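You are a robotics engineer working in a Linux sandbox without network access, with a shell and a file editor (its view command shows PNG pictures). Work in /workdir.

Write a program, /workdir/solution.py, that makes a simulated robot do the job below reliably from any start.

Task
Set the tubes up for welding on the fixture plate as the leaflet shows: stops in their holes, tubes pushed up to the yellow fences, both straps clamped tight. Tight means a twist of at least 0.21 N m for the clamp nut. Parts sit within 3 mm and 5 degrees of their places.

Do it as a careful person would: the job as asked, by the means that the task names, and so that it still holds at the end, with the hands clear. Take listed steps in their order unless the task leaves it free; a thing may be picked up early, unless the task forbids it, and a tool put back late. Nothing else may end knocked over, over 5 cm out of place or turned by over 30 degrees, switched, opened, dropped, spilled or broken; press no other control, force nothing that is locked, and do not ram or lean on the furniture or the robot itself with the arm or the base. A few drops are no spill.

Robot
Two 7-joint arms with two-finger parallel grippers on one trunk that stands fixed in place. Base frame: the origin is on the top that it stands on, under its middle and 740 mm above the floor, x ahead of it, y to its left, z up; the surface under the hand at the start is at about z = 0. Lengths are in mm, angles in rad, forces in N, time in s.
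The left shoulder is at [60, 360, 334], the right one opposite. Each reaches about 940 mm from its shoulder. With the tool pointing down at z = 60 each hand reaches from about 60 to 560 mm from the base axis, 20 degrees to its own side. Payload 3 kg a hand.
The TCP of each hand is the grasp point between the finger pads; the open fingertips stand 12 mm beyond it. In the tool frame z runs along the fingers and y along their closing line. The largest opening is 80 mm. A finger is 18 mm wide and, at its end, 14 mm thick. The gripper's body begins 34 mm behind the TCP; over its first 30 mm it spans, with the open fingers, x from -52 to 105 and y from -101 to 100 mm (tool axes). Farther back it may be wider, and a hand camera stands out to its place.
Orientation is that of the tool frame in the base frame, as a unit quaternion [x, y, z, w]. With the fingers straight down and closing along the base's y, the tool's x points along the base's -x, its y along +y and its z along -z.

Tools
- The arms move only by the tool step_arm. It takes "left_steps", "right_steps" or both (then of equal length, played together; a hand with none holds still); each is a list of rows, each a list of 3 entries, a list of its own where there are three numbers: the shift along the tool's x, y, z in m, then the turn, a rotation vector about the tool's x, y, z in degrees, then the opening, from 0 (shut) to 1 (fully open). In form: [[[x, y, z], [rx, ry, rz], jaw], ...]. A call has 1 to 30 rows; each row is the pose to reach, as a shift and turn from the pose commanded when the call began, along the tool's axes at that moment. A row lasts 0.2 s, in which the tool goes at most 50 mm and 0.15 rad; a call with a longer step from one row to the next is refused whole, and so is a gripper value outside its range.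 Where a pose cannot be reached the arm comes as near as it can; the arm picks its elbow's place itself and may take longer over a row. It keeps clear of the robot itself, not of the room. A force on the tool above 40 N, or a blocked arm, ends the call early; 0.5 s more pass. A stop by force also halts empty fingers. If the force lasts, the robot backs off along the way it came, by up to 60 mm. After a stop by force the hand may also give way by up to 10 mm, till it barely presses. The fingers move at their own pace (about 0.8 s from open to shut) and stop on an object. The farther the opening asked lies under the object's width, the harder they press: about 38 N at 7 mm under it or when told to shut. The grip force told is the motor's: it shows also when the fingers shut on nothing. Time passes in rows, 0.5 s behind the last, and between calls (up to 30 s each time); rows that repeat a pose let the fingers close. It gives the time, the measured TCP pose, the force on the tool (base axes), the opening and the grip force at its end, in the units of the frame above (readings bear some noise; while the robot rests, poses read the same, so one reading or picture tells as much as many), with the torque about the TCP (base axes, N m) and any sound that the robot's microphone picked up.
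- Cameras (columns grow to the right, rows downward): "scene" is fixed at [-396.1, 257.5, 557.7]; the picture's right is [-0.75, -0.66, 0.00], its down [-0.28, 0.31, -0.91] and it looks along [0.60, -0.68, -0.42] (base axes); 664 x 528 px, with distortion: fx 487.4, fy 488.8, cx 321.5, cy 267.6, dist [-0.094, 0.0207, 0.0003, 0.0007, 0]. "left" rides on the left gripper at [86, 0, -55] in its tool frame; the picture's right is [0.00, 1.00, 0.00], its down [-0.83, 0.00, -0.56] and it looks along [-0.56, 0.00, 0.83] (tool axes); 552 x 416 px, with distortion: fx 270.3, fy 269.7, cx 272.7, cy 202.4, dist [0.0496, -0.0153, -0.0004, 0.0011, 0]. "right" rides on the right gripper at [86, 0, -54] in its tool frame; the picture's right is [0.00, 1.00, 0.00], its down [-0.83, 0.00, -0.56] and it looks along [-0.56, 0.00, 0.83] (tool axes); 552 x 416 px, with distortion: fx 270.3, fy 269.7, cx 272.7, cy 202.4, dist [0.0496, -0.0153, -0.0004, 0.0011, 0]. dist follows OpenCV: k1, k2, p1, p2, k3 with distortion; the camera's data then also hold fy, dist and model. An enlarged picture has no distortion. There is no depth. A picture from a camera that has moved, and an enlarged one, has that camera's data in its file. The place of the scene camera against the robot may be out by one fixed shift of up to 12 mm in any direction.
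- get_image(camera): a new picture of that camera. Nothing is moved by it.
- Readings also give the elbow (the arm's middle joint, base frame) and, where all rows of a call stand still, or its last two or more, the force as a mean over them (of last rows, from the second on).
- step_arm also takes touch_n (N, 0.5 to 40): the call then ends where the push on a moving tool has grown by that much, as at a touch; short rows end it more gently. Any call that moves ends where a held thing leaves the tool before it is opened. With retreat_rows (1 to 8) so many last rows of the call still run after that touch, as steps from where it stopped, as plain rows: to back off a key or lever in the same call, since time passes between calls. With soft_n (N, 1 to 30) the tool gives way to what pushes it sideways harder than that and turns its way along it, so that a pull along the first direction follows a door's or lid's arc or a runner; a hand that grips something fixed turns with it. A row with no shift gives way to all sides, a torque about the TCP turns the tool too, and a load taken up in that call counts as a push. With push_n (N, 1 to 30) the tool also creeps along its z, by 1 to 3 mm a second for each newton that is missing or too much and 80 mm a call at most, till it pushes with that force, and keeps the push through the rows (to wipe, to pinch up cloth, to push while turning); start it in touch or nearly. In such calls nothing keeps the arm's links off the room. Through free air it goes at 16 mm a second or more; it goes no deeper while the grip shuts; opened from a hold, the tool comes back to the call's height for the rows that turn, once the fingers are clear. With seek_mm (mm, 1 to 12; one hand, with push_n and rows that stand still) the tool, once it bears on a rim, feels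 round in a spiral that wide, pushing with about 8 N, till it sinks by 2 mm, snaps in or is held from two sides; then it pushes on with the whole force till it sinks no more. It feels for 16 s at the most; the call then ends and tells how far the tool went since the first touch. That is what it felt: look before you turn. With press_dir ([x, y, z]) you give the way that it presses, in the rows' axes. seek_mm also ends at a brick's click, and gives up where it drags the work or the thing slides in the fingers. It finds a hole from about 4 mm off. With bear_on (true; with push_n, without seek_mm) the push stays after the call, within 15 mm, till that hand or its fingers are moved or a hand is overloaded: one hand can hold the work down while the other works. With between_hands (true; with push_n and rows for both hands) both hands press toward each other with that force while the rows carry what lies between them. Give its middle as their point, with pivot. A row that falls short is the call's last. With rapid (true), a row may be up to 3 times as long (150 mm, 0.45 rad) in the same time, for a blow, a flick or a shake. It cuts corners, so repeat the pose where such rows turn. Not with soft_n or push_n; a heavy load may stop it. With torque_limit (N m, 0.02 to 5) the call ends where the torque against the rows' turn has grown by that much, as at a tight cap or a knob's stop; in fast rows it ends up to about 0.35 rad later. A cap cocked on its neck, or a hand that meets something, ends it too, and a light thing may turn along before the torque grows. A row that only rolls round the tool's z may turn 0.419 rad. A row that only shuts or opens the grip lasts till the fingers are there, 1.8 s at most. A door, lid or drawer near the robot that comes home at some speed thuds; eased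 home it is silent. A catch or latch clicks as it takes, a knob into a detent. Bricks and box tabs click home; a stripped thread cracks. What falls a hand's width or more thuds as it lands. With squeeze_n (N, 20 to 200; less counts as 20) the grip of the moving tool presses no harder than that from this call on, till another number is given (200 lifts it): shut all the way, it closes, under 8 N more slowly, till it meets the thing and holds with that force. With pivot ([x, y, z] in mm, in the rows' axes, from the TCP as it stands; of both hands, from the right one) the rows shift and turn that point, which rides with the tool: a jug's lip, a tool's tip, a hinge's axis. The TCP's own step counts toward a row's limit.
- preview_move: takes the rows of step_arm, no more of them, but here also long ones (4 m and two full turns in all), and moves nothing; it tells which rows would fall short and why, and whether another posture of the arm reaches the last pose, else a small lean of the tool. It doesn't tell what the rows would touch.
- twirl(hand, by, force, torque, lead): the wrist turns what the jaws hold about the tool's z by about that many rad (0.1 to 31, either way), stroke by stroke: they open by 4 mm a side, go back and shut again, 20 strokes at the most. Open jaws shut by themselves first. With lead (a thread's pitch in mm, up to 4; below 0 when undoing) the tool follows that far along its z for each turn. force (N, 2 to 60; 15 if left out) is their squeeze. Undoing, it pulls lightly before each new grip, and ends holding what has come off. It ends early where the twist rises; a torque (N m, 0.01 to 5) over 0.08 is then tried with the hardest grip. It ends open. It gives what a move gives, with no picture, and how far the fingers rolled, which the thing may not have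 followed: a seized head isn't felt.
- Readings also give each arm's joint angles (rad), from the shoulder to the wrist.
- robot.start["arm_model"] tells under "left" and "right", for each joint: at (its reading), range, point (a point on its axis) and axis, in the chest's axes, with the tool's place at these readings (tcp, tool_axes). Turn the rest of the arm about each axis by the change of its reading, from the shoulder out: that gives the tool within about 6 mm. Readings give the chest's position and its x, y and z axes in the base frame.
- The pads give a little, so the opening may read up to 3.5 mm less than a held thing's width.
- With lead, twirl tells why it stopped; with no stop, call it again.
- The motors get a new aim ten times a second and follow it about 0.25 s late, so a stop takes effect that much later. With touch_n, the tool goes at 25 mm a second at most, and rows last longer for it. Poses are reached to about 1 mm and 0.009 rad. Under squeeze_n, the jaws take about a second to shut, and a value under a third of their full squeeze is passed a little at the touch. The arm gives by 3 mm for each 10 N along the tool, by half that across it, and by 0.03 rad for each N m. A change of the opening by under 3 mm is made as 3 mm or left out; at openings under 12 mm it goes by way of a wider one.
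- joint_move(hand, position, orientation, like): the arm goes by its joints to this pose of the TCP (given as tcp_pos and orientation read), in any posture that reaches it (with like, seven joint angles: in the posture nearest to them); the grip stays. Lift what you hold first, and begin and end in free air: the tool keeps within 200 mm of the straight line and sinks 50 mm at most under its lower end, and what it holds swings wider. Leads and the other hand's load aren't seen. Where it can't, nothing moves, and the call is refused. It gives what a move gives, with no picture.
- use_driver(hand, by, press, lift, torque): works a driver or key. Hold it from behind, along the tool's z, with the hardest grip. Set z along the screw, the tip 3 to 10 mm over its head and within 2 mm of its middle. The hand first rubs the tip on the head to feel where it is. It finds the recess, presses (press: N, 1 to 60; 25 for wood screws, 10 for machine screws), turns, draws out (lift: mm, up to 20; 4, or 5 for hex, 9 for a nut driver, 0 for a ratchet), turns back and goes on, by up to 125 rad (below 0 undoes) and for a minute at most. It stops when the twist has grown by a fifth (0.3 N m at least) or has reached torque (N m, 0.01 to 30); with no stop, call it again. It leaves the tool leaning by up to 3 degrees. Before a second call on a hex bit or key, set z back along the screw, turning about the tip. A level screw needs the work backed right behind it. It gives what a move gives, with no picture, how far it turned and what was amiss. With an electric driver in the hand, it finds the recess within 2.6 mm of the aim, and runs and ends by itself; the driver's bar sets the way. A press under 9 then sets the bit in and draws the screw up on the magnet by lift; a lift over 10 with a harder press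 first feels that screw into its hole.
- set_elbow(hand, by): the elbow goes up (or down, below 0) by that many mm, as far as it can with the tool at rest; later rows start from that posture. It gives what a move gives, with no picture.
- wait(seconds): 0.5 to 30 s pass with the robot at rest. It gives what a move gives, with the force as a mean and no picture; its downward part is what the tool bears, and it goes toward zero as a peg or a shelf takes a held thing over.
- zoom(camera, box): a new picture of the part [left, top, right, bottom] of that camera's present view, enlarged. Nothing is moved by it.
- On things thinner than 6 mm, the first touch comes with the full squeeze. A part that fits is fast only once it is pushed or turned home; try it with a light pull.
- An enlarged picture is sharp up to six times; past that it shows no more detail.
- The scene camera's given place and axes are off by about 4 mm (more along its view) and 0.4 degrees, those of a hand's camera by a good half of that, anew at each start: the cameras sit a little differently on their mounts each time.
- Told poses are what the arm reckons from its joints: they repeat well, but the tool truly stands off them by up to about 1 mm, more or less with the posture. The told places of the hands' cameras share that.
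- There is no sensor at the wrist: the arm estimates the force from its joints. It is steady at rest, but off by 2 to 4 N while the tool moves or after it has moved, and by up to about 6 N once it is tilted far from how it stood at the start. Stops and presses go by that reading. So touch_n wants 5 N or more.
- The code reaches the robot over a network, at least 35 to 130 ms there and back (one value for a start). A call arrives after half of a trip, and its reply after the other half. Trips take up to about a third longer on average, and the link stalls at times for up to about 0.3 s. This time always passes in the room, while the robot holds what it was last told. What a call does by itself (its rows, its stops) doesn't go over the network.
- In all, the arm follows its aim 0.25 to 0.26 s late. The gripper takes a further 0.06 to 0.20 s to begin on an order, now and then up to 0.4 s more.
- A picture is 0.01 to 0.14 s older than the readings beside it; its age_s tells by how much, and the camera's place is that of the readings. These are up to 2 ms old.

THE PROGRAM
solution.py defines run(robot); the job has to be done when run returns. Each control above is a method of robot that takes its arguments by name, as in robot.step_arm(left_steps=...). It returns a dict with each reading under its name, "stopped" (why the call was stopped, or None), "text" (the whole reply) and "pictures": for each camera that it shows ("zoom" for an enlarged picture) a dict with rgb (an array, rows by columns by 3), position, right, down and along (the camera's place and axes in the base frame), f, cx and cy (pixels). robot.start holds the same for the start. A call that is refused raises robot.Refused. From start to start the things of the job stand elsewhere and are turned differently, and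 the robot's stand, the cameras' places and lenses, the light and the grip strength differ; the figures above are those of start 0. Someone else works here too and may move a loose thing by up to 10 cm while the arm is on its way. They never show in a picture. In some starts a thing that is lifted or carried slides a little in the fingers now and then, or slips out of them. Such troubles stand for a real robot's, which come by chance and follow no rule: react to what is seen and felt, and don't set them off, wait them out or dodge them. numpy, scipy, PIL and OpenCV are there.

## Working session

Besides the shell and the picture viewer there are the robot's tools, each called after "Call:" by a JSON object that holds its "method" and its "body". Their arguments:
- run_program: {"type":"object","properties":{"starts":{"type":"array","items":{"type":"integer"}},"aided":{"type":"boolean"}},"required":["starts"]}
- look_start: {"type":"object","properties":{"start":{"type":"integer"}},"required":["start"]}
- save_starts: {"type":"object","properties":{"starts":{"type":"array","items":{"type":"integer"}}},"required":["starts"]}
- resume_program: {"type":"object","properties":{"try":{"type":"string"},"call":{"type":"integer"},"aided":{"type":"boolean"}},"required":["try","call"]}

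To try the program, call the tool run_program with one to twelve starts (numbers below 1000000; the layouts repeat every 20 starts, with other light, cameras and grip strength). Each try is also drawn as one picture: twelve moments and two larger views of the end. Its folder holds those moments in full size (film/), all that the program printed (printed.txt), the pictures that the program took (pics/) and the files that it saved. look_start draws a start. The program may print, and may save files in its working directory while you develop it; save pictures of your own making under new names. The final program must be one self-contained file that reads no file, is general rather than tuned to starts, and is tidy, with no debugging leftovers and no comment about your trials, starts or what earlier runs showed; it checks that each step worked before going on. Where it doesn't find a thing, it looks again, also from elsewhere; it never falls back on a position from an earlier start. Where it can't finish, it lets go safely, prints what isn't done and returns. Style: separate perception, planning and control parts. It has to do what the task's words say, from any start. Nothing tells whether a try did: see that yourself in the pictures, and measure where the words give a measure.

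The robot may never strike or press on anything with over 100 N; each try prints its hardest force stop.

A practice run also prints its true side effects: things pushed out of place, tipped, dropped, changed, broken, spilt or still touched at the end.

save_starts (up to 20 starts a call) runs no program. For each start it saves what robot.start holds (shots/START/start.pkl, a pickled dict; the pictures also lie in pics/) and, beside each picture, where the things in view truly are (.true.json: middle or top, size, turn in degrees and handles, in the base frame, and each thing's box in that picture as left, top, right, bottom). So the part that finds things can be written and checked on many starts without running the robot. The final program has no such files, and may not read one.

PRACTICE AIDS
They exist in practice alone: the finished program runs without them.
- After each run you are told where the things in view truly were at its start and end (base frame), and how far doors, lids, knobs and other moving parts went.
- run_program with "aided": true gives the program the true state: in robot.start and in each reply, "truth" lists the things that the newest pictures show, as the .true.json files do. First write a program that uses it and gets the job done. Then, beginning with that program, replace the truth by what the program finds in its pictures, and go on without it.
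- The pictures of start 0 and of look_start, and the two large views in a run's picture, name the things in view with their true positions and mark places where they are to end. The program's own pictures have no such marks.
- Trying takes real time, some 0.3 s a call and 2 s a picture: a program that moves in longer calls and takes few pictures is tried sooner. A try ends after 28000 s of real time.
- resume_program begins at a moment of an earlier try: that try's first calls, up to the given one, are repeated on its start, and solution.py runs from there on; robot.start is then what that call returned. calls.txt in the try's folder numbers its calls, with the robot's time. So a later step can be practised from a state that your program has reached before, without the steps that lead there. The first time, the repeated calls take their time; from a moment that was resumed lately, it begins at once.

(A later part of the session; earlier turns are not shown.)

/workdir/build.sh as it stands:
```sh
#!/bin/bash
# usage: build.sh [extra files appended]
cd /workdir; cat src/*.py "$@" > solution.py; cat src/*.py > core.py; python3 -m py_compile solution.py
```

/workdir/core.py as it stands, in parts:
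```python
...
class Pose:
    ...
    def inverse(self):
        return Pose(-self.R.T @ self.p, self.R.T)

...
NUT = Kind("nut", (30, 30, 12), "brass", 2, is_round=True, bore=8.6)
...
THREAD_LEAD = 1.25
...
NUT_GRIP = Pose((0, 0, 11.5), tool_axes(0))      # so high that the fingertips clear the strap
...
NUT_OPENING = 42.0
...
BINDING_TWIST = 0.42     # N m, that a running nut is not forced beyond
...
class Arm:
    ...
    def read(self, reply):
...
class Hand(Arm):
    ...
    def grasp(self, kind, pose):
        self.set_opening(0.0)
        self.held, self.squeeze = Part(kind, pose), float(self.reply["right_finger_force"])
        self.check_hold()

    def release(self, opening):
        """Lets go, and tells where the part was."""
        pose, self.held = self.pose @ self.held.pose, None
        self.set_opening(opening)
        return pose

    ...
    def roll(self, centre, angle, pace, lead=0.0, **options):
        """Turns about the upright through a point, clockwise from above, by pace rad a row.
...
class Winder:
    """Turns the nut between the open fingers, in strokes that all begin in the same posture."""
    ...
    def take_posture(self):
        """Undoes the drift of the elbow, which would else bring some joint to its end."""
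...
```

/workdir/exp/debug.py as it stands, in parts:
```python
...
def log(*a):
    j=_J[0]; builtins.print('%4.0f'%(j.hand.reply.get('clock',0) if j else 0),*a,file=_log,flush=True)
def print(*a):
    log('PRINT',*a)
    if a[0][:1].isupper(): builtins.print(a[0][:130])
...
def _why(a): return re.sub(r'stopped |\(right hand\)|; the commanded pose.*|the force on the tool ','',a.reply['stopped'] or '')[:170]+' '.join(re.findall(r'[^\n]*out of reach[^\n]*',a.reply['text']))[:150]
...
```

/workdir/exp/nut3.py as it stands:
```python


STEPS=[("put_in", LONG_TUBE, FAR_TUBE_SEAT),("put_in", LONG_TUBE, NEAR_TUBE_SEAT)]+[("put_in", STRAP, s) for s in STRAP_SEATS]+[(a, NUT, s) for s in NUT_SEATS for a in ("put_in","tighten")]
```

```bash
cd /workdir && cat src/50_handling.py
```

```text
# ======================================================================================
# Planning: grips, and the hand's ways to them
# ======================================================================================

PAD_MIDDLE = 3.0         # beyond the TCP
LEAST_ROOM = 1.2
EASY_ROOM = 6.0
CRAMPED = 5.0            # the cost from which a stroke is likely to knock something
DRAG_OPENING = 40.0
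DRAG_LENGTHS = (15, 25, 37, 50, 65, 80, 100, 120, 150)
DRAG_PITCHES = (0, 15, -15, -22, 30, -30, -38, 42)
BENCH_FRICTION = 0.7     # at the most
LAG = 5.0                # by which a dragged or swept part may stay behind
STEEPEST = np.cos(np.radians(67))
RIGHTING = ((-36, -5), (-33, -7), (-40, -5), (56, 5), (53, 7), (61, 5))      # slant, offset
PLAYS = (16.0, 10.0, 6.0)                        # by which the jaws may be wider than a part
EXITS = ((55, 0), (32, 30), (40, 0), (9, 48))    # first up, then back along the fingers
TUCK = ((-3.4, 19.5, 4), (0.5, 19.5, 4), (0.7, 19, 0), (0, 17, 0))      # along, height, slant


@dataclass
class Grip:
    tool: Pose               # in the part's frame
    cost: float


@dataclass
class Station:
    """A working pose of the tool, and the straight way to it from a hovering pose."""
    way: list
    opening: float
    postures: np.ndarray     # at the hovering pose
    costs: np.ndarray        # of each posture
    label: object = None

    @property
    def cost(self):
        return self.costs.min()

    @property
    def tool(self):
        return self.way[-1]

    def moved(self, motion):
        return [motion @ pose for pose in self.way]


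@dataclass
class Transfer:
    part: Part
    grip: Grip
    pick: Station
    place: Station

    @property
    def cost(self):
        return self.grip.cost + self.pick.cost + self.place.cost


@dataclass
class Stroke:
    """A part is pushed or dragged; the way is hover, start, end and the way back up."""
    part: Part
    station: Station
    target: Pose
    is_drag: bool = False

    @property
    def cost(self):
        return self.station.cost


@dataclass
class Raking:
    """A round part is swept out with the end of a tube, which is picked up for that."""
    rake: Transfer
    stroke: Stroke

    @property
    def part(self):
        return self.stroke.part


def cheapest(plans):
    return min(filter(None, plans), key=lambda plan: plan.cost, default=None)


def pad_pose(point, yaw, pitch):
    """The tool pose that has the middle of the pads at the point."""
    return Pose(point, tool_axes(yaw, pitch)) @ Pose((0, 0, -PAD_MIDDLE))


def lowest_tip(pitch):
    """How far the fingertips reach below the middle of the pads."""
    return 9 * (np.cos(pitch) + abs(np.sin(pitch)))


def tip_pose(point, yaw, pitch):
    """The tool pose that has the lower edge of the fingertips, or their flat end, at the point."""
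    return Pose(point, tool_axes(yaw, pitch)) @ Pose((9 * np.sign(pitch), 0, -FINGER_REACH))


NUT_GRIP = Pose((0, 0, 11.5), tool_axes(0))      # so high that the fingertips clear the strap
RAKE_SLANT = np.radians(30)
RAKE_GRIP = Grip(pad_pose((18, 0, lowest_tip(RAKE_SLANT) - 4.5), 0, RAKE_SLANT), 0.0)
RAKE_TIP = LONG_TUBE.half * (-1, 0, -1)


def stop_grips(roughly):
    """From above, at a slant that stands a lying stop up, from the side, and end on."""
    for degrees, (rise, cost) in itertools.product((0, 15, -15, 28, -25, -32, 40, 48),
                                                   ((3, 0), (7, 0.8), (10, 2))):
        yield Grip(pad_pose((0, 0, rise), 0, np.radians(degrees)), cost + abs(degrees) / 25)
    for (degrees, aside), rise in itertools.product(RIGHTING, (7, 10)):
        yield Grip(pad_pose((aside, 0, rise), 0, np.radians(degrees)), rise / 3)
    spots = ((3, 0), (3, -4), (7, 0)) if roughly else [(3, 0)]
    for degrees, (rise, along) in itertools.product((90, -90, 70, -70, 110, -110, 135), spots):
        yield Grip(pad_pose((np.sign(degrees) * rise, 0, along), 0, np.radians(degrees)),
                   1 + abs(abs(degrees) - 90) / 25 + (rise - along) / 3)
    if roughly:
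        end_on = Pose((0, 0, -PIN_LENGTH / 2), turn_about(0, np.pi / 2))
        for yaw, aside, degrees in itertools.product((0, np.pi), (0, 4, -4), (0, 30)):
            yield Grip(end_on @ pad_pose((aside, 0, 3), yaw, np.radians(degrees)),
                       4 + abs(aside) / 4 + degrees / 25)


def nut_grips(roughly):
    pitches = np.radians((0, 18, -18, 35, 50) if roughly else [0])
    for gap, pitch in itertools.product((2, 4), pitches):
        yield Grip(pad_pose((0, 0, lowest_tip(pitch) + gap - NUT.half[2]), 0, pitch),
                   gap / 2 - 1 + 3 * abs(pitch))


def bar_grips(kind):
    depths = ((10, 0),) if kind is STRAP else ((17, 0), (12, 0.8), (8, 2))
    farthest = 40 if kind is LONG_TUBE else 36
    for (depth, cost), offset, degrees in itertools.product(
            depths, (-farthest, -24, -12, 0, 12, 24, farthest), (0, 15, -15, 30)):
        pitch = np.radians(degrees)
        end_unseen = kind is SHORT_TUBE and offset + kind.half[0] > CAMERA_PLACE[0] - 6
        yield Grip(pad_pose((offset, 0, kind.half[2] - depth + lowest_tip(pitch)), 0, pitch),
                   cost + (offset / 20) ** 2 + abs(degrees) / 12 + end_unseen)


@lru_cache(None)
def grips_of(kind, roughly=False):
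    """The ways to hold a part, the best first; more will do if it is only to be set aside."""
    grips = (stop_grips(roughly) if kind is STOP else nut_grips(roughly) if kind is NUT
             else bar_grips(kind))
    palm, solids = as_balls(PALM_POINTS), Part(kind, Pose()).solids
    return sorted((grip for grip in grips if load_clearance([grip.tool], palm, solids)[0] > 5),
                  key=lambda grip: grip.cost)


def is_steep(tool):
    return -tool.R[2, 2] > STEEPEST and abs(tool.R[2, 1]) < 0.2


def between(poses, spacing):
    """Poses along the straight lines through the given ones."""
    out = [poses[0]]
    for a, b in zip(poses, poses[1:]):
        twist = a.twist_to(b)
        count = int(np.linalg.norm(twist[:3]) / spacing) + 1
        out += [a.nudged(twist * (k + 1) / count) for k in range(count)]
    return out


def load_clearance(tools, load, solids):
    return clearance(carried(load, np.array([t.p for t in tools]),
                             np.array([t.R for t in tools])), solids)


def ways_to(tool, opening, solids, load, rise=0.0):
    """Free ways from a hovering pose to the tool pose; what is held comes down the last bit."""
    for up, back in EXITS:
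        above = tool.shifted(max(up, rise) * UP)
        way = [above @ Pose((0, 0, -back)), above, tool] if back else [above, tool]
        path = between(way, 7)
        room = hand_clearance(path, opening, solids)
        if room[0] < 10 or room.min() < LEAST_ROOM:
            continue
        if hand_clearance(path, opening, ROBOT_SOLIDS).min() < 0:
            continue
        if len(load):
            room = load_clearance(between(way[:-1], 7), load, solids + ROBOT_SOLIDS[1:])
            if room[0] < 4 or room.min() < 2:
                continue
        yield way


def pushed(bar, line, spot):
    """Where a bar ends that is pushed up to a line, squarely or at one spot near an end."""
    near, far = sorted(line.inverse()(bar.ends), key=lambda end: abs(end[0] - (spot or 0)))
    along = (near[0] + far[0]) / 2
    pivot = far + 0.2 * (near - far)
    slope = 0.0 if spot is None else pivot[1] / (pivot[0] - spot)
    return line @ Pose((along, slope * (along - (spot or 0)), 0), rot_z(slope))


def tipping(bar, spot, way):
    """By how much a spot on a bar's top is too far ahead to draw it that way without a roll."""
    across, (_, width, height) = bar.pose.R[:, 1], bar.kind.size
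    lead = np.sign(way @ across) * (spot - bar.pose.p) @ across
    return max(lead + BENCH_FRICTION * height * abs(way @ across) - width / 2, 0)


def tucking(tool, held, plate):
    """Tool poses on the way down to the given one, with a short tube in the fingers.

    Its far end goes in first and is put against the far tube; then the near end follows.
    """
    edge = Pose(tool(held.pose.p), plate.R) @ Pose(SHORT_TUBE.half * (1, 0, -1))
    on_plate = edge.shifted((plate.p[2] - edge.p[2]) * UP)
    return [on_plate @ Pose((along, 0, height), rot_y(np.radians(degrees))) @ edge.inverse() @ tool
            for along, height, degrees in TUCK]


def posture_costs(joints, room):
    return 0.6 * awkwardness(joints) + 2.0 * (1 - np.minimum(room, 30) / 30) ** 2


class Planner:
    """Finds grips and ways for the jobs of the hand among the things of a scene."""

    def __init__(self, scene, failed=()):
        self.scene = scene
        self.failed = list(failed)   # tool poses that did not work out

    def doubt(self, tool):
        return sum(4.0 for other in self.failed if np.linalg.norm(other.p - tool.p) < 12
                   and np.trace(other.R.T @ tool.R) > 2.9)

    def station(self, options, width, solids, load=NO_LOAD, rise=0.0, worst=np.inf):
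        """The best of the options (tool pose, cost, label) for jaws round a part that wide."""
        options = [o for o in options if is_steep(o[0])]
        if options:
            outside = hand_clearance([o[0] for o in options], width + PLAYS[-1], ROBOT_SOLIDS)
            options = [o for o, room in zip(options, outside) if room >= 0]
        ranked = []
        for narrowness, play in enumerate(PLAYS):
            if not options:
                break
            tools = [o[0] for o in options]
            room = hand_clearance(tools, width + play, solids)
            beside = hand_clearance([t.shifted(4.5 * UP) for t in tools], width + play, solids)
            for (tool, cost, label), a, b in zip(options, room, beside):
                if a >= LEAST_ROOM:
                    cost += 0.4 * narrowness + 0.6 * max(EASY_ROOM - b, 0) + self.doubt(tool)
                    ranked.append((cost, tool, width + play, label))
            options = [o for o, b in zip(options, beside) if b < EASY_ROOM]
        best, tried = None, set()
        for cost, tool, opening, label in sorted(ranked, key=lambda r: r[0]):
            if cost >= (min(best.cost - 0.3, worst) if best else worst):
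                break
            if id(tool) in tried or not len(postures_along([tool], solids)[0]):
                tried.add(id(tool))
                continue
            for detour, way in enumerate(ways_to(tool, opening, solids, load, rise)):
                tried.add(id(tool))
                joints, room = postures_along(between(way, 30), solids + ROBOT_SOLIDS)
                if len(joints):
                    costs = cost + 0.2 * detour + posture_costs(joints, room)
                    if best is None or costs.min() < best.cost:
                        best = Station(way, opening, joints, costs, label)
                    break
        return best if best and best.cost < worst else None

    def picking(self, part, grip, worst=np.inf, askew=False):
        """Jaws that come askew to a lying stop turn it as they shut."""
        load = Part(part.kind, grip.inverse()).balls
        poses = [(Pose(part.pose.p, rot_z(angle) @ part.pose.R), 5 * abs(angle))
                 for angle in ((0.2, -0.2, 0.4, -0.4) if askew else [0])]
        options = [(pose @ turn @ grip, cost, None)
                   for pose, cost in poses for turn in part.kind.turns]
        return self.station(options, span(part.kind, grip) + 8 * askew, self.scene.solids(part),
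                            load, 0.0, worst)

    def placing(self, part, grip, targets, worst=np.inf):
        """Targets are pairs of a pose for the part and its cost; the label is the pose taken."""
        load = Part(part.kind, grip.inverse()).balls
        options = [(target @ turn @ grip, cost, target @ turn)
                   for target, cost in targets for turn in part.kind.turns]
        return self.station(options, span(part.kind, grip), self.scene.solids(part),
                            load, 30.0, worst)

    def transfer(self, parts, targets, roughly=False, askew=False):
        """The best way to bring one of the parts to one of the targets in a single grip."""
        best = None
        for grip in grips_of(parts[0].kind, roughly):
            worst = best.cost - 0.3 - grip.cost if best else np.inf
            if worst <= 0:
                break
            picks = [(part, self.picking(part, grip.tool, worst, askew)) for part in parts]
            picks = [(part, pick) for part, pick in picks if pick]
            if picks:
                part, pick = min(picks, key=lambda pair: pair[1].cost)
                place = self.placing(part, grip.tool, targets, worst - pick.cost)
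                if place:
                    best = Transfer(part, grip, pick, place)
        return best

    def turning(self, nut):
        """The station at a nut's seat from which the hand can roll the farthest."""
        solids, found = self.scene.solids(nut), []
        for turn in NUT.turns[::2]:
            tool = self.scene.plate @ nut.seat @ turn @ NUT_GRIP
            station = self.station([(tool, 0.0, None)], NUT.width, solids, rise=30)
            if station:
                few, way = np.argsort(station.costs)[:4], between(station.way, 30)
                joints = station.postures[few]
                for last, tool in zip(way, way[1:]):
                    joints = follow(joints, last, tool)
                spans = [np.ptp(roll_range(q, station.opening, self.scene.furniture))
                         for q in joints]
                found.append(replace(station, postures=station.postures[few],
                                     costs=station.costs[few] + 6 / np.clip(spans, 0.1, 3.3)))
        return min(found, key=lambda station: station.cost, default=None)

    def viewing(self, point, distance, yaws, pitches, solids):
        """The best station from which the camera looks at a point; early options are preferred."""
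        best = None
        for (i, yaw), (j, pitch) in itertools.product(enumerate(yaws), enumerate(pitches)):
            cost = 0.7 * i + 0.5 * j
            if best and cost >= best.cost:
                continue
            axes = tool_axes(np.radians(yaw), np.radians(pitch))
            look = axes @ CAMERA_ALONG
            tool = Pose(point - distance * look - axes @ CAMERA_PLACE, axes)
            if hand_clearance([tool], FULL_OPENING, solids + ROBOT_SOLIDS)[0] < 25:
                continue
            joints, room = postures_along([tool], solids + ROBOT_SOLIDS)
            costs = cost + posture_costs(joints, room)
            if len(joints) and (best is None or costs.min() < best.cost):
                best = Station([tool], FULL_OPENING, joints, costs)
        return best

    def stroking(self, part, target, options, opening, load=NO_LOAD):
        """The best of the options (tool pose at the start, cost) to move a part in a line."""
        motion = target.p - part.pose.p
        others = self.scene.solids(part)
        parts = [solid for other in self.scene.parts if other is not part for solid in other.solids]
< truncated lines 345-348 >
...               break
            end = start.shifted(motion)
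            if (hand_clearance([start, end], opening, others).min() < 2
                    or hand_clearance([start, end], opening, ROBOT_SOLIDS).min() < 0
                    or hand_clearance([start.shifted(2 * UP)], opening, part.solids)[0] < 1.5):
                continue
            for up, back in EXITS[:2]:
                before, after, away = start.shifted(up * UP), end.shifted(up * UP), Pose(-back * UP)
                way = [before @ away, before, start, end, after, after @ away]
                path = between(way, 7)
                room = hand_clearance(path, opening, others).min()
                if len(load):
                    room = min(room, load_clearance(path, load, others + ROBOT_BASES).min(),
                               load_clearance(path, load, parts).min() - EASY_ROOM)
                if room < 2 or hand_clearance(path, opening, ROBOT_SOLIDS).min() < 0:
                    continue
                joints, free = postures_along(between(way, 30), others + ROBOT_SOLIDS)
                costs = (cost + 0.6 * max(EASY_ROOM - room, 0) + self.doubt(start)
                         + posture_costs(joints, free))
                if len(joints) and (best is None or costs.min() < best.cost):
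                    best = Station(way, opening, joints, costs)
                break
        return best and Stroke(part, best, target)

    def shoving(self, part, axis, travel, spots=None, opening=0.0):
        """The fingers push a bar along its axis 0 or 1; early spots on its face are preferred."""
        half, sign = part.kind.half, np.sign(travel)
        if spots is None:
            spots = half[0] * np.array([0, .18, -.18, .36, -.36, .55, -.55]) if axis else (0, 3, -3)
        way, across = sign * part.pose.R[:, axis], part.pose.R[:, 1 - axis]
        heading, options = np.arctan2(way[1], way[0]), []
        tips = finger_points(opening)
        for quarter, degrees, height in itertools.product(
                range(0, 4, 2 if opening else 1), (0, 15, -15, 30, -30, 45, 55), (7, 14)):
            axes = tool_axes(heading + quarter * np.pi / 2, np.radians(degrees))
            points = tips @ axes.T
            lowest = points[:, 2].min()
            front = (points[points[:, 2] < lowest + 2 * half[2] - height] @ way).max()
            for (rank, spot), gap in itertools.product(enumerate(spots), (9, 4)):
                p = (part.pose.p + spot * across - (half[axis] + front + gap) * way
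                     + (height - half[2] - lowest) * UP)
                cost = 0.3 * rank + abs(degrees) / 20 + (height > 7) * 0.4 + (gap < 9) * 1.0
                options.append((Pose(p, axes), cost, gap))
        best = cheapest(self.stroking(part, part.pose.shifted((abs(travel) + gap) * way),
                                      [o[:2] for o in options if o[2] == gap], opening)
                        for gap in (9, 4))
        return best and replace(best, target=part.pose.shifted(abs(travel) * way))

    def backing(self, tube):
        """A push that brings the near tube toward its stops, but not against either of them.

        Spread fingers push in its middle; where one end is well ahead, shut ones push the other.
        """
        gaps, plate = self.scene.gaps_at_stops(tube), self.scene.plate
        slope = (gaps[0] - gaps[1]) / (STOP_SEATS[0].p[1] - STOP_SEATS[1].p[1])
        is_even = gaps.min() > 0.2 * np.ptp(gaps) + 0.2
        pushes = [(0, 66), (20, 66), (-20, 66), (0, 36)] if is_even else []
        pushes += [(np.copysign(spot, slope), 0) for spot in (118, 125)]
        planner = Planner(self.scene.without([tube]), self.failed)
        for spot, opening in pushes:
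            gap = gaps.mean() + slope * spot + abs(slope) * (opening / 2 + FINGER_THICKNESS)
            travel = gap - (0.0 if opening else 0.1 * max(gaps.min(), 0))
            square = Part(LONG_TUBE, plate @ BACKED_UP.shifted((gap, 0, 0)))
            stroke = travel > 0.2 and planner.shoving(square, 1, travel, [spot], opening)
            if stroke:
                target = pushed(tube, stroke.target, None if opening else spot)
                return Stroke(tube, stroke.station, target)
        return None

    def can_pick(self, part, easily=True):
        """Whether one of the best grips fits with room to spare, or else any grip at all."""
        kind, solids = part.kind, self.scene.solids(part)
        play, room, worst, few = (PLAYS[1], EASY_ROOM, 4, 8) if easily else (PLAYS[2], 2.5, 9, None)
        grips = [(grip.tool, [t for t in (part.pose @ turn @ grip.tool for turn in kind.turns)
                              if is_steep(t) and t.R[2, 2] < -0.8])
                 for grip in grips_of(kind, not easily)]
        for grip, tools in [pair for pair in grips if pair[1]][:few]:
            raised = [tool.shifted(4.5 * UP) for tool in tools]
            if (hand_clearance(raised, span(kind, grip) + play, solids).max() >= room
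                    and self.picking(part, grip, worst)):
                return True
        return False

    def can_seat(self, kind, seat):
        return any(self.placing(Part(kind, seat), grip.tool, [(self.scene.plate @ seat, 0.0)])
                   for grip in grips_of(kind))

    def escapes(self, part, lengths, ways, easily=True):
        """Straight, free moves that end where the part can be picked, as ways and lengths."""
        others = self.scene.solids(part)[1:] + ROBOT_BASES
        least = np.minimum(clearances(part.balls[None], others)[0] - 0.5, 8.0 if easily else 3.0)
        planner = Planner(self.scene.without([part]))
        for length, way in itertools.product(lengths, ways):
            swept = part.balls + np.linspace(0, length, 8)[1:, None, None] * np.r_[way, 0]
            ends = [Part(part.kind, part.pose.shifted(way * far)) for far in (length - LAG, length)]
            if ((clearances(swept, others) >= least).all() and ends[1].pose.p[0] > 30
                    and self.scene.is_on_plate(part) == self.scene.is_on_plate(ends[1])
                    and all(planner.can_pick(end, easily) for end in ends)):
                yield way, length

    def drawing(self, part, shift):
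        """The fingertips press on a part's top and draw it along; on a bar they are spread."""
        is_round, middle = part.kind.is_round, part.pose.p
        top = Pose((*middle[:2], part.top), rot_z(part.heading))
        if is_round:
            spots = [(0, 0), (4, 0), (-4, 0), (0, 4), (0, -4)]
        else:
            alongs = (0, 60, -60, 85, -85) if part.seat is NEAR_TUBE_SEAT else (0, 15)
            spots = itertools.product(alongs, range(-6, 7, 2))
        options = []
        for turn, (x, y), pitch in itertools.product(part.kind.turns[::1 + is_round], spots,
                                                     np.radians(DRAG_PITCHES)):
            tool = top @ turn @ tip_pose((x, y, 0), np.pi / 2, pitch)
            spot = top(turn((x, y, 0)))
            risk = 0.0 if is_round or not pitch else tipping(part, spot, unit(shift))
            options.append((tool, 3 * abs(pitch) + abs(x) / 30 + abs(y) / 6 + risk / 2))
        stroke = self.stroking(part, part.pose.shifted(shift), options,
                               0.0 if is_round else DRAG_OPENING)
        return stroke and replace(stroke, is_drag=True)

    def closing_up(self, bar, travel):
        """Moves a bar sideways up to something firm; by its top if it is cramped behind it."""
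        stroke = self.shoving(bar, 1, travel)
        if stroke and stroke.cost < CRAMPED:
            return stroke
        return self.drawing(bar, (travel + np.copysign(LAG, travel)) * bar.pose.R[:, 1])

    def dragging(self, part):
        """Draws a part to where it can be gripped; a stop only on its side, and lengthwise."""
        degrees = (90, -90, 60, -60, 120, -120, 30, -30, 150, -150, 0, 180)
        if part.kind is STOP:
            degrees = (0, 180, 20, -20, 160, -160) if part.is_lying else ()
        ways = rot_z(part.heading + np.radians(degrees))[..., 0]
        return first(self.drawing(part, way * length)
                     for easily in ((True, False) if part.kind.is_round else [True])
                     for way, length in self.escapes(part, DRAG_LENGTHS, ways, easily))

    def sweeping(self, part):
        """A stroke with the low end of a held tube, for a round part out of the hand's reach."""
        grip = RAKE_GRIP.tool
        load, tip = Part(LONG_TUBE, grip.inverse()).balls, grip.inverse()(RAKE_TIP)
        ways = [way for way in circle(24) if way[0] > -0.1 or part.pose.p[0] > 300]
        for way, length in self.escapes(part, (45, 70, 95, 120, 150), ways):
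            options = []
            for side, overlap, skew, degrees, gap in itertools.product(
                    (1, -1), range(-8, 21, 4), (0, 12, -12), (0, 5, -5, -10), (8, 4)):
                face = rot_z(np.radians(skew)) @ way
                yaw = np.arctan2(face[1], face[0]) - side * np.pi / 2
                axes = tool_axes(yaw, np.radians(degrees))
                behind = ((part.pose.p - part.balls[:, :3]) @ face).max() + part.kind.half[0]
                point = (part.pose.p - (behind + gap + LONG_TUBE.half[1]) * face
                         + overlap * side * np.cross(UP, face))
                tool = Pose((*point[:2], part.bottom + 4) - axes @ tip, axes)
                if load_clearance([tool], load, self.scene.solids() + ROBOT_BASES)[0] > 2:
                    cost = abs(overlap - 8) / 3 + abs(skew) / 12 + abs(degrees) / 10 + (gap < 8)
                    options.append((tool, cost))
            target = part.pose.shifted(way * (length + 8))
            stroke = self.stroking(part, target, options, LONG_TUBE.width, load)
            if stroke:
                return stroke
        return None

    def raking(self, part):
        """The sweep with a long tube, which is then put back where it lay."""
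        for tube in self.scene.loose(LONG_TUBE):
            pick = self.picking(tube, RAKE_GRIP.tool)
            if pick:
                put_back = replace(pick, label=pick.tool @ RAKE_GRIP.tool.inverse())
                stroke = self.sweeping(part)
                return stroke and Raking(Transfer(tube, RAKE_GRIP, pick, put_back), stroke)
        return None

    def toppling(self, strap):
        """A rising push that lays a strap flat which stands on its edge."""
        length, width, thickness = STRAP.size
        axes = rot_z(strap.pose.yaw)
        standing = Part(replace(STRAP, size=(length, thickness, width)), Pose(strap.pose.p, axes))
        planner, options = Planner(self.scene.without([strap]), self.failed), []
        for side in (1, -1):
            fallen = strap.turned(axes).pose.shifted(side * (width + thickness) / 2 * axes[:, 1])
            room = clearance(Part(STRAP, fallen).balls[None], planner.scene.solids()[1:])[0]
            stroke = planner.shoving(standing, 1, side * 15)
            if stroke:
                stroke.station.way[3] = stroke.station.way[3].shifted(18 * UP)
                options.append((stroke.cost - min(room, 20) / 5,
                                Stroke(strap, stroke.station, fallen)))
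        return min(options, key=lambda option: option[0])[1] if options else None

    def free_places(self, part, count=6):
        """Poses on the bare bench at which a part can be set down, with their costs."""
        kind, solids = part.kind, self.scene.solids(part)[1:] + ROBOT_SOLIDS
        turns = [rot_z(0), ACROSS] if not kind.is_round else [np.eye(3)]
        lift = (self.scene.floor + resting_height(kind)) * UP
        poses = [Pose(p + lift, turn) for p in self.scene.bare for turn in turns]
        balls = np.array([Part(kind, pose).balls for pose in poses])
        room = np.minimum(clearance(balls, solids), balls[..., 0].min(1))
        headroom = clearance(np.array([[(*pose.p[:2], 160, 90)] for pose in poses]), solids)
        middle = self.scene.plate((-50, -110, 0))
        costs = (np.array([np.linalg.norm(pose.p - middle) for pose in poses]) / 200
                 + (FAR - room) / 15 + (FAR - headroom) / 40)
        chosen = []
        for k in np.argsort(costs):
            if len(chosen) < count and room[k] > 25 and headroom[k] > 20 and all(
                    np.linalg.norm(poses[k].p - poses[j].p) > 45 for j in chosen):
                chosen.append(k)
        return [(poses[k], costs[k] - costs[chosen[0]]) for k in chosen]

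    def lying_places(self, part):
        """Free places for a stop on its side, turned so that it can be stood up from there."""
        planner = Planner(self.scene.without([part]))
        lowered = (STOP.half[0] - resting_height(STOP)) * UP
        grips = [pad_pose((aside, 0, 7), 0, np.radians(degrees))
                 for degrees, aside in RIGHTING[::3]]
        places = [(Pose(pose.p + lowered, lying_axes(heading)), cost)
                  for pose, cost in self.free_places(part, 4)
                  for heading in np.arange(8) * np.pi / 4]
        return [(pose, cost) for pose, cost in places
                if any(planner.picking(Part(STOP, pose), grip, 5.0) for grip in grips)]

    def resting_places(self, part):
        """Lists of free places for a part; a stop is rather stood up than laid down."""
        yield self.free_places(part)
        if part.kind is STOP:
            yield self.lying_places(part)

    def freeing(self, part, depth=2):
        """The next errand that helps a part out into the open."""
        if part.kind is STRAP and not part.is_upright:
            return self.toppling(part)
        transfer = first(self.transfer([part], places, True, askew)
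                         for askew in sorted({False, part.is_lying})
                         for places in self.resting_places(part))
        if transfer or not depth:
            return transfer
        near = sorted((other for other in self.scene.movable() if other is not part),
                      key=lambda other: other.solids[0].distance(part.balls[:, :3]).min()
                      + 20 * (other.seat is not None))
        removals = [few for count in range(4) for few in itertools.combinations(near[:3], count)]
        removals.append(near[:5])
        for last_resort, removed in itertools.product(range(1 + part.kind.is_round), removals):
            trial = Planner(self.scene.without(removed), self.failed)
            if last_resort:
                errand = (not self.scene.is_on_plate(part) and trial.raking(part)
                          or removed and trial.can_pick(part, easily=False) or trial.dragging(part))
            else:
                errand = (removed and trial.can_pick(part)
                          or not part.kind.is_round and trial.dragging(part))
            if errand and removed:
                errand = first(self.freeing(other, depth - 1) for other in removed)
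            if errand:
                return errand
        return None
```

```bash
cd /workdir && ls runs | tail -12; R=runs/046_start155; ls $R | grep -v '^v[0-9]' | head -40; grep -n "ck17\|== tighten" $R/log.txt | head; awk '/== tighten/{c++} c>=2' $R/log.txt | head -50 | cut -c1-260
```

```text
045_start163
045_start178
045_start183
045_start198
046_start144
046_start146
046_start155
046_start163
046_start183
046_start198
046_start218
047_start155
calls.txt
ck1.pkl
ck10.pkl
ck11.pkl
ck12.pkl
ck13.pkl
ck14.pkl
ck15.pkl
ck16.pkl
ck17.pkl
ck18.pkl
ck19.pkl
ck2.pkl
ck20.pkl
ck21.pkl
ck22.pkl
ck23.pkl
ck24.pkl
ck25.pkl
ck26.pkl
ck3.pkl
ck4.pkl
ck5.pkl
ck6.pkl
ck7.pkl
ck8.pkl
ck9.pkl
film
film.png
log.txt
pics
printed.txt
solution.py
232: 904 == tighten
281:1196 == tighten
326:1547 == put_in strap [ -50. -150.   31.] ck17
1196 == tighten
1201   shift [-0.08  0.14]
1207   play False [ 315.34 -415.55   88.69] want [ 314.81 -415.     78.27] F [ 1.  -1.6 -1.7] in row 9 : changed by as much as was asked
1209   play False [ 315.34 -415.15   88.79] want [ 314.81 -415.     78.27] F [ 1.2 -1.6 -1.2] in row 4 : changed by as much as was asked
1209   descend gap 10.7 off [ 0.46 -0.03] cmd [ 0.46 -0.03 10.7 ] deg 0.33 F [ 1.2 -1.6 -1.2] in row 4 : changed by as much as was asked
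1210   felt 7.7 squeeze 39.1 [-1.39  0.2   1.31  2.64  2.72 -0.49 -2.32]
1216   descend gap -0.1 off [ 0.25 -0.45] cmd [ 0.44 -0.26  0.3 ] deg 0.18 F [ 0.9 -3.4 -0.8] 
1218   winder span 2.16 [-1.21  0.41  1.24  2.74  2.13 -0.46 -2.48] [-0.17  0.61 -0.01]
1384   roll 0.71 of 2.16 0.12 [ 0.64 -0.07  3.07] 0.42 in row 9 : passed its limit at 367 N (the readings are from 
1390   roll 0.50 of 2.16 0.12 [-0.17  0.01 -0.69] 0.42 in row 7 : the torque grew by the amount asked
1396   roll 0.40 of 2.16 0.12 [ 0.13  0.01 -0.19] 0.42 in row 6 : the torque grew by the amount asked
1423   roll 0.01 of 2.16 0.12 [ 0.52 -0.1   0.29] 0.25 in row 3 : the torque grew by the amount asked
1424   drift 0.00/0.6>0.6 0.01/0.6>0.6 0.04/0.3>0.3 0.01/0.7>0.7 0.03/0.7>0.7 0.01/0.4>0.4 0.01/0.3>0.3 0.02/0.2>0.2 0.02/0.4>0.4 0.03/0.5>0.5 0.02/0.3>0.3 0.03/0.3>0.3 0.03/0.7>0.7 0.04/0.3>0.3 0.04/0.3>0.3 0.04/0.5>0.5 0.05/0.4>0.4 0.08/0.9>0.9 0.07/0.2>0.2 
1436   play False [ 314.13 -414.67   81.68] want [ 314.81 -415.     78.47] F [ 2.3 -1.  -0.8] in row 13 : changed by as much as was asked
1438   play False [ 314.53 -415.07   81.68] want [ 314.81 -415.     78.47] F [ 2.1 -1.7 -1. ] in row 2 : changed by as much as was asked
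1438   descend gap 3.6 off [-0.35  0.05] cmd [-0.35  0.05  3.6 ] deg 0.32 F [ 2.1 -1.7 -1. ] in row 2 : changed by as much as was asked
1439   felt 0.6 squeeze 39.4 [-1.41  0.22  1.34  2.64  2.68 -0.5  -2.29]
1439   tight [ 314.81 -414.87  129.34] [-1.41  0.22  1.34  2.64  2.68 -0.5  -2.29]
1456   shift [-0.08  0.21]
1456   shift [0.47 0.1 ]
1456   shift [ 0.07 -0.01]
1456   review v84 False lo(-0.4,-1.0,0.2) lo(-0.9,-0.2,0.1) sh(-0.2,-1.2,0.2) sh(0.3,0.5,0.2) sh(-0.5,-0.2,0.2) st(-0.2,-0.2,0.1)
1456 PRINT Looking again: a part has left its place.
1478   review v90 True lo(-0.5,-0.9,0.2) lo(-1.2,-0.0,0.0) sh(-0.1,-0.5,0.3) sh(0.4,0.8,0.3) sh(0.8,0.1,0.2) st(-1.0,-0.1,0.1)
1478 stock v90 12s [0, 0, 0, 1, 0] plate [ 365.06 -265.3    20.08] clutter [[631.0, -7.0, 19.0]]
1494   settle v91 long tube m 0.94 s 0.90 d [0.01 0.03 0.  ] at [ 390.03 -365.66   32.58] e 1.00
1494   shift [ 0.05 -0.04]
1494   inspect v91 long tube [-0.51 -0.81  0.  ] deg 0.49
1494 shove {} 0.0 the long tube at (390, -366) [0.52 0.   0.  ] (360,-391,39.1 y0 p0) cost 0.7
1507   descend gap -0.1 off [-0.26  0.04] cmd [-0.14  0.26 -0.36] deg 0.42 F [ 0.8 -2.7 -0.2] 
1508   play True [ 368.41 -390.18   39.04] want [ 370.39 -390.53   39.08] F [-6.4  1.4 -2.3] 
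1518   settle v92 long tube m 0.85 s 0.90 d [-0.31  0.24  0.  ] at [ 390.19 -365.39   32.58] e 1.00
1518   shift [0.01 0.16]
1518   inspect v92 long tube [-0.31 -0.74  0.  ] deg -0.41
1530   shift [-0.21  0.22]
1530   shift [0.25 0.03]
1530   shift [0.08 0.1 ]
1530   review v95 True lo(-0.4,-0.9,0.1) lo(-0.8,-0.2,0.2) sh(-0.1,-1.1,0.1) sh(0.1,0.6,0.3) sh(-0.3,-0.3,0.1) st(-0.3,0.0,0.1)
1535   settle v96 long tube m 0.95 s 0.90 d [-0.18  0.21  0.  ] at [ 240.51 -364.69   32.58] e 1.00
1535   shift [-0.16  0.32]
1535   inspect v96 long tube [-0.82 -0.31  0.  ] deg -0.21
1547   shift [ 0.04 -0.03]
1547   shift [0.33 0.28]
1547   shift [0.03 0.17]
1547   review v99 True lo(-0.4,-0.9,0.2) lo(-0.8,-0.2,0.1) sh(-0.2,-1.1,0.1) sh(0.1,0.5,0.2) sh(-0.4,-0.2,0.2) st(-0.4,-0.1,0.1)
1547 == put_in strap [ -50. -150.   31.] ck17
1547 pick the strap at (314, -415) cost 1.4 0.3 0.3 (295,-401,59.1 y-35 p0) -> (291,-415,59.1 y0 p0) open 38.0 38.0
1558   settle v100 strap m 0.79 s 0.87 d [ 0.61  0.11 -0.  ] at [ 314.97 -414.57   51.08] e 1.00
1563   descend gap -0.2 off [-0.18  0.52] cmd [-0.22  0.56  0.01] deg 0.17 F [ 1.1 -2.2  0.8] 
1565   play False [ 294.74 -400.41   61.38] want [ 295.21 -400.08  114.08] F [-1.2  2.  11.6] in row 2 : passed its limit at 63 N (the readings are from after the stop)
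```

```bash
cd /workdir && R=runs/046_start155; sed -n 695,725p $R/calls.txt | cut -c1-330
```

```text
695 1347.8 s step_arm
696 1350.5 s step_arm
697 1351.7 s step_arm
698 1356.5 s step_arm
699 1357.7 s step_arm
700 1360.4 s step_arm
701 1361.6 s step_arm
702 1366.3 s step_arm
703 1367.5 s step_arm
704 1370.2 s step_arm
705 1371.4 s step_arm
706 1376.1 s step_arm
707 1377.3 s step_arm
708 1380.0 s step_arm
709 1381.2 s step_arm
710 1383.5 s step_arm
711 1385.0 s step_arm
712 1386.6 s step_arm
713 1387.8 s step_arm
714 1389.7 s step_arm
715 1390.8 s step_arm
716 1392.4 s step_arm
717 1394.2 s step_arm
718 1396.0 s step_arm
719 1397.3 s step_arm
720 1398.7 s step_arm
721 1399.8 s step_arm
722 1401.9 s step_arm
723 1403.1 s step_arm
724 1405.8 s step_arm
725 1407.2 s step_arm
```

```bash
cd /workdir && python3 - <<'E'
import glob,re
for f in sorted(glob.glob('runs/04[0356]_start*/log.txt')):
    t=open(f).read().split('== tighten')[1:]
    for k,s in enumerate(t):
        s=s.split('  tight [')[0]
        sq=re.findall(r'felt ([-\d.]+) squeeze ([\d.]+)',s)
        r=re.findall(r'roll ([-\d.]+) of ([-\d.]+) ([\d.]+) \[(.*?)\] (\S+) ?(.*)',s)
        print(f[5:17],k,sq[0][1] if sq else None,' '.join(a+('!' if 'limit' in w else '*' if 'torque' in w else '')+('P' if l=='0.25' else '') for a,b,p,o,l,w in r))
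E
```

```text
040_start120 0 33.0 1.45* 0.55* 0.04*P
040_start120 1 33.0 0.10 1.11* 0.06* 0.11*P
040_start121 0 37.9 1.92 1.93 1.92 1.92 1.93 1.93 1.92 1.93 1.92 1.92 1.92 1.93 1.92 1.92 1.92 1.92 1.92 1.93 1.71* 0.19* 1.91 1.91 1.91 0.29*P
040_start121 1 38.0 1.15* 0.32* 0.01*P
040_start122 0 29.8 1.66* 0.12* 0.17* 0.12*P
040_start122 1 30.2 1.67* 0.17* 0.10* 0.16*P
040_start123 0 42.0 1.56* 0.04* 0.03* 0.53* 0.00*P
040_start123 1 41.8 0.90* 0.27* 0.02*P
040_start124 0 22.5 1.92 1.92 1.92 1.92 1.93 1.92 1.93 1.92 1.92 1.92 1.93 1.92 1.92 1.92 1.92 1.93 1.92 1.92 1.92 1.93 1.93 1.93 1.11* 1.92 1.92 1.92 1.92 1.93 1.92 1.93 1.92 1.92 1.92 1.92 1.92 1.92 1.92 1.93 0.15*P
040_start124 1 21.9 0.06*P
040_start130 0 40.3 1.52* 0.24* 0.15*P
040_start130 1 39.5 0.16 1.27 1.28 1.28 1.28 1.28 1.28 1.28 1.28 1.28 1.27 1.28 1.29 1.27 1.28 1.29 1.28 1.28 1.29 1.28 1.28 1.28 1.28 1.28 1.28 1.28 1.28 1.28 1.22* 0.14* 1.28 1.29 1.28 1.29 0.01*P
040_start135 0 26.8 1.62* 0.14* 1.32*P
040_start135 1 27.0 1.44 1.44 1.45 1.44 1.43 1.44 1.44 1.44 1.45 1.44 1.45 1.44 1.44 1.45 1.44 1.44 1.44 1.44 1.44 1.44 1.45 1.45 1.44 1.44 1.32* 1.43 1.43 1.43 1.43 0.88* 0.36* 1.44 1.44 1.43 1.45 1.44 1.44 1.44 1.45 1.45 1.45 1.46 0.00*P
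040_start136 0 29.9 1.07* 0.04* 0.06*P
040_start136 1 29.9 1.85* 1.38* 0.26* 0.29* 0.03*P
040_start139 0 42.8 2.17 2.16 2.17 2.17 2.16 0.76* 0.44* 0.01*P
040_start139 1 43.0 0.09 1.37* 0.03* 0.07*P
043_start125 0 33.2 0.33* 0.31* 0.02*P
043_start125 1 32.9 0.38* 0.47* 0.48*P
043_start126 0 31.4 1.21* 0.19* 0.25*P
043_start126 1 31.3 0.10 1.21* 0.38* 0.01*P
043_start127 0 37.6 1.91* 0.37* 0.00*P
043_start127 1 37.7 0.09 1.04* 0.46* 0.00*P
043_start128 0 41.3 1.50* 0.01* 0.06*P
043_start128 1 41.0 0.10 1.17* 0.19* 0.01*P
043_start129 0 28.6 0.10* 0.08* 0.23*P
043_start129 1 29.3 0.10 1.48* 0.46* 0.03*P
043_start131 0 23.7 0.04*P
043_start131 1 23.4 0.10 1.27* 0.24* 0.44*P
043_start132 0 24.1 1.76 1.77 1.76 1.76 1.76 1.76 1.76 1.76 1.76 1.76 1.76 1.76 1.76 1.75 1.76 1.77 1.76 1.76 1.76 1.76 1.77 1.76 0.25* 1.76 1.76 0.28* 1.76 1.76 1.77 1.77 1.76 1.77 1.77 1.77 1.77 1.77 1.76 1.76 1.76 0.10*P
043_start132 1 23.6 1.88* 0.00*P
043_start133 0 41.1 1.84* 0.35* 0.08*P
043_start133 1 40.9 0.10 0.84* 0.37* 0.02*P
043_start134 0 37.6 0.38* 1.58* 0.03* 0.02*P
043_start134 1 38.1 0.09 1.33* 0.83* 0.02*P
043_start137 0 24.0 0.10* 0.10*P
043_start137 1 24.4 0.09 0.90* 2.54* 0.38* 0.05*P
043_start143 0 24.1 1.51* 0.56* 0.21*P
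043_start143 1 23.3 1.20* 0.21* 0.00*P
045_start142 0 23.7 1.76 1.77 1.76 1.76 1.76 1.76 1.76 1.76 1.76 1.76 1.76 1.76 1.76 1.76 1.76 1.77 1.75 1.76 1.76 1.76 1.74* 0.74* 1.76 1.76 1.76 1.77 1.77 1.76 1.76 1.76 1.76 1.76 1.77 1.76 0.27*P
045_start142 1 23.7 0.00*P
045_start145 0 24.5 0.34* 0.15* 0.18* 0.07*P
045_start145 1 25.3 1.18* 0.23* 0.05*P
045_start151 0 42.9 1.83* 0.31* 0.04*P
045_start151 1 43.1 0.10 1.25* 0.26* 0.06*P
045_start159 0 28.2 1.13* 0.79* 0.91*P
045_start159 1 27.9 0.10 0.80* 0.71* 0.41* 0.03*P
045_start163 0 31.2 2.60 2.60 2.60 2.10* 1.06* 0.04*P
045_start163 1 30.8 1.35* 2.01* 0.35* 0.39*P
045_start178 0 25.7 1.73* 0.18*P
045_start178 1 25.9 1.92 1.91 1.92 1.92 1.92 1.91 1.92 1.92 1.92 1.92 1.92 1.92 1.92 1.91 1.92 1.92 1.93 1.92 1.92 0.46* 1.92 1.92 1.92 1.92 1.92 1.92 1.92 1.92 1.92 1.92 1.92 0.19*P
046_start144 0 41.6 1.84 1.84 1.84 1.84 1.84 1.84 1.85 1.84 1.84 1.84 1.84 1.83 1.84 1.84 1.84 1.84 1.84 1.84 1.84 0.89* 0.43* 1.84 1.83 1.84 0.08*P
046_start144 1 42.3 1.19* 0.17* 0.03*P
046_start146 0 21.3 0.97* 0.48* 0.11*P
046_start146 1 21.1 2.05* 0.17* 0.26*P
046_start155 0 39.1 1.84 1.84 1.85 1.84 1.84 1.85 1.84 1.85 1.84 1.84 1.85 1.84 1.85 1.84 1.84 1.84 1.84 1.84 1.84 0.97* 0.02* 1.83 1.83 1.83 0.05*P
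046_start155 1 39.1 0.71! 0.50* 0.40* 0.01*P
046_start163 0 30.8 2.61 1.64* 0.13* 0.13*P
046_start163 1 30.9 1.52* 0.20* 1.05* 0.53* 0.04*P
046_start183 0 32.7 1.48* 0.92* 0.01*P
046_start183 1 32.9 1.70* 0.13* 0.31*P
046_start198 0 31.6 0.44* 0.16* 0.16* 0.17*P
046_start198 1 30.6 1.92 1.92 1.92 1.93 1.92 1.92 1.92 1.92 1.92 1.92 1.92 1.92 1.92 1.92 1.92 1.92 1.93 1.92 1.92 0.49* 0.36* 1.92 1.91 1.92 1.92 1.91 0.08*P
046_start218 0 38.8 0.39* 0.58* 0.05*P
046_start218 1 38.9 1.92 1.93 1.92 1.92 1.91 1.92 1.92 1.92 1.92 1.92 1.92 1.92 1.92 1.92 1.92 1.92 1.92 1.92 1.89* 0.37* 1.93 1.92 1.92 0.01*P
```

```bash
cd /workdir && R=runs/037_start99; grep -n "limit\|PRINT\|tighten\| X " $R/log.txt | cut -c1-260 | head -40
```

```text
37: 190 == tighten
45: 352   X start 32.0 [np.float64(-2.3000000000000003), np.float64(3.2)]
46: 360   X undo 89.0(36N)
47: 425   X steps of 0.15 at 20N 80.0(17N) 71.0(18N) 63.0(18N) 54.0(18N) 46.0(18N) 38.0(18N) 32.0(18N) 32.0(17N) 32.0(17N)
48: 500   X slow 32.0(17N) 32.0(17N) 32.0(24N) 32.0(29N) 32.0(36N) 32.0(36N)
49: 508   X undo 88.0(36N)
50: 560   X 0.12 32.0(17N) 32.0(18N) 32.0(17N) 32.0(17N)
51: 568   X undo 88.0(36N)
52: 607   X 0.41 32.0(18N) 32.0(18N) 32.0(17N) 32.0(17N)
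53: 616   X undo 88.0(35N)
54: 649   X jerk 32.0(18N) 32.0(17N) 32.0(18N)
55: 657   X undo 88.0(36N)
56: 657   X refused high row 1 steps farther than a row can; nothing moved
57: 666   X undo 146.0(36N)
58: 694   X side y 36.0(18N) 32.0(18N)
59: 703   X undo 89.0(35N)
60: 730   X tilt x 32.0(18N) 32.0(18N)
61: 739   X undo 88.0(36N)
62: 744   X refused rapid row 1 steps farther than a row can; nothing moved
63: 788   X full 32.0(36N) 32.0(36N) 32.0(36N) 32.0(36N)
64: 796   X undo 88.0(36N)
65: 832   X twirl {'force': 3} fingers rolled: 1.117 strokes: 5 stopped: it turns too hard, or the strokes slip, at about 0.37 N m 32.0
66: 863   X twirl {'force': 15} fingers rolled: 0.82 strokes: 4 stopped: it turns too hard, or the strokes slip, at about 0.61 N m 32.0
67: 876   X twirl {'force': 15, 'torque': 0.15} fingers rolled: 0.035 strokes: 2 stopped: the twist at the wrist rose to the torque asked for 32.0
68: 891   X twirl {'force': 15, 'torque': 0.22} fingers rolled: 0.035 strokes: 2 stopped: the twist at the wrist rose to the torque asked for 32.0
69: 905   X twirl {'force': 15, 'torque': 0.3} fingers rolled: 0.017 strokes: 2 stopped: the twist at the wrist rose to the torque asked for 32.0
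70: 923   X twirl {'force': 60, 'torque': 0.6} fingers rolled: 2.007 strokes: 2 32.0
71: 939   X pull 20.3 -3.5/0.1 -7.4/0.1 -10.7/0.3 -11.5/1.9 -11.9/3.2 -11.7/4.3 -14.0/4.8 -14.6/6.2
73: 955   X pull 35.6 -3.5/-0.2 -11.0/-0.2 -14.9/-0.2 -18.6/-0.2 -22.0/-0.1 -23.4/0.7 -24.0/1.9 -23.8/4.1
75: 960 PRINT The tubes are set up and both straps are clamped.
```

```bash
cd /workdir && cat > exp/cycle.py <<'E'

def _state(h,c):
    r=h.robot.get_image(camera='right'); t=r.get('truth') or []
    if isinstance(t,dict): t=t.get('things') or sum([v if isinstance(v,list) else v.get('things',[]) for v in t.values()],[])
    return [(x['name'][:9],x['centre'][2],x['yaw']) for x in t if ('nut' in x['name'] or 'strap' in x['name']) and np.linalg.norm(np.array(x['centre'][:2])-c[:2])<10]
def _cycles(w):
    h=w.hand; log('  X start',_state(h,w.seat)); T=[]
    back=min(1.3,w.span-0.5)
    for k in range(60):
        w.take_posture()
        h.roll(w.centre,back,0.4)
        h.grasp(NUT,NUT_GRIP.inverse())
        h.roll(w.centre,-back,0.25,THREAD_LEAD)
        if h.reply['stopped']: print('Undo',k,_why(h),_state(h,w.seat))
        T.append('%.1f'%h.roll(h.commanded.p,back+0.6,0.12,THREAD_LEAD,torque_limit=BINDING_TWIST))
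        if 'limit' in (h.reply['stopped'] or ''): print('Spike %d %s %s'%(k,_why(h)[:60],_state(h,w.seat))); log(h.reply['text'])
        h.release(NUT_OPENING)
        h.roll(w.centre,-float(T[-1]),0.4)
    log('  X end',_state(h,w.seat),*T)
Winder.draw_tight=_cycles
Winder.prove=lambda w:None
E
./build.sh exp/debug.py exp/nut3.py exp/cycle.py && echo ok
```

```text
ok
```

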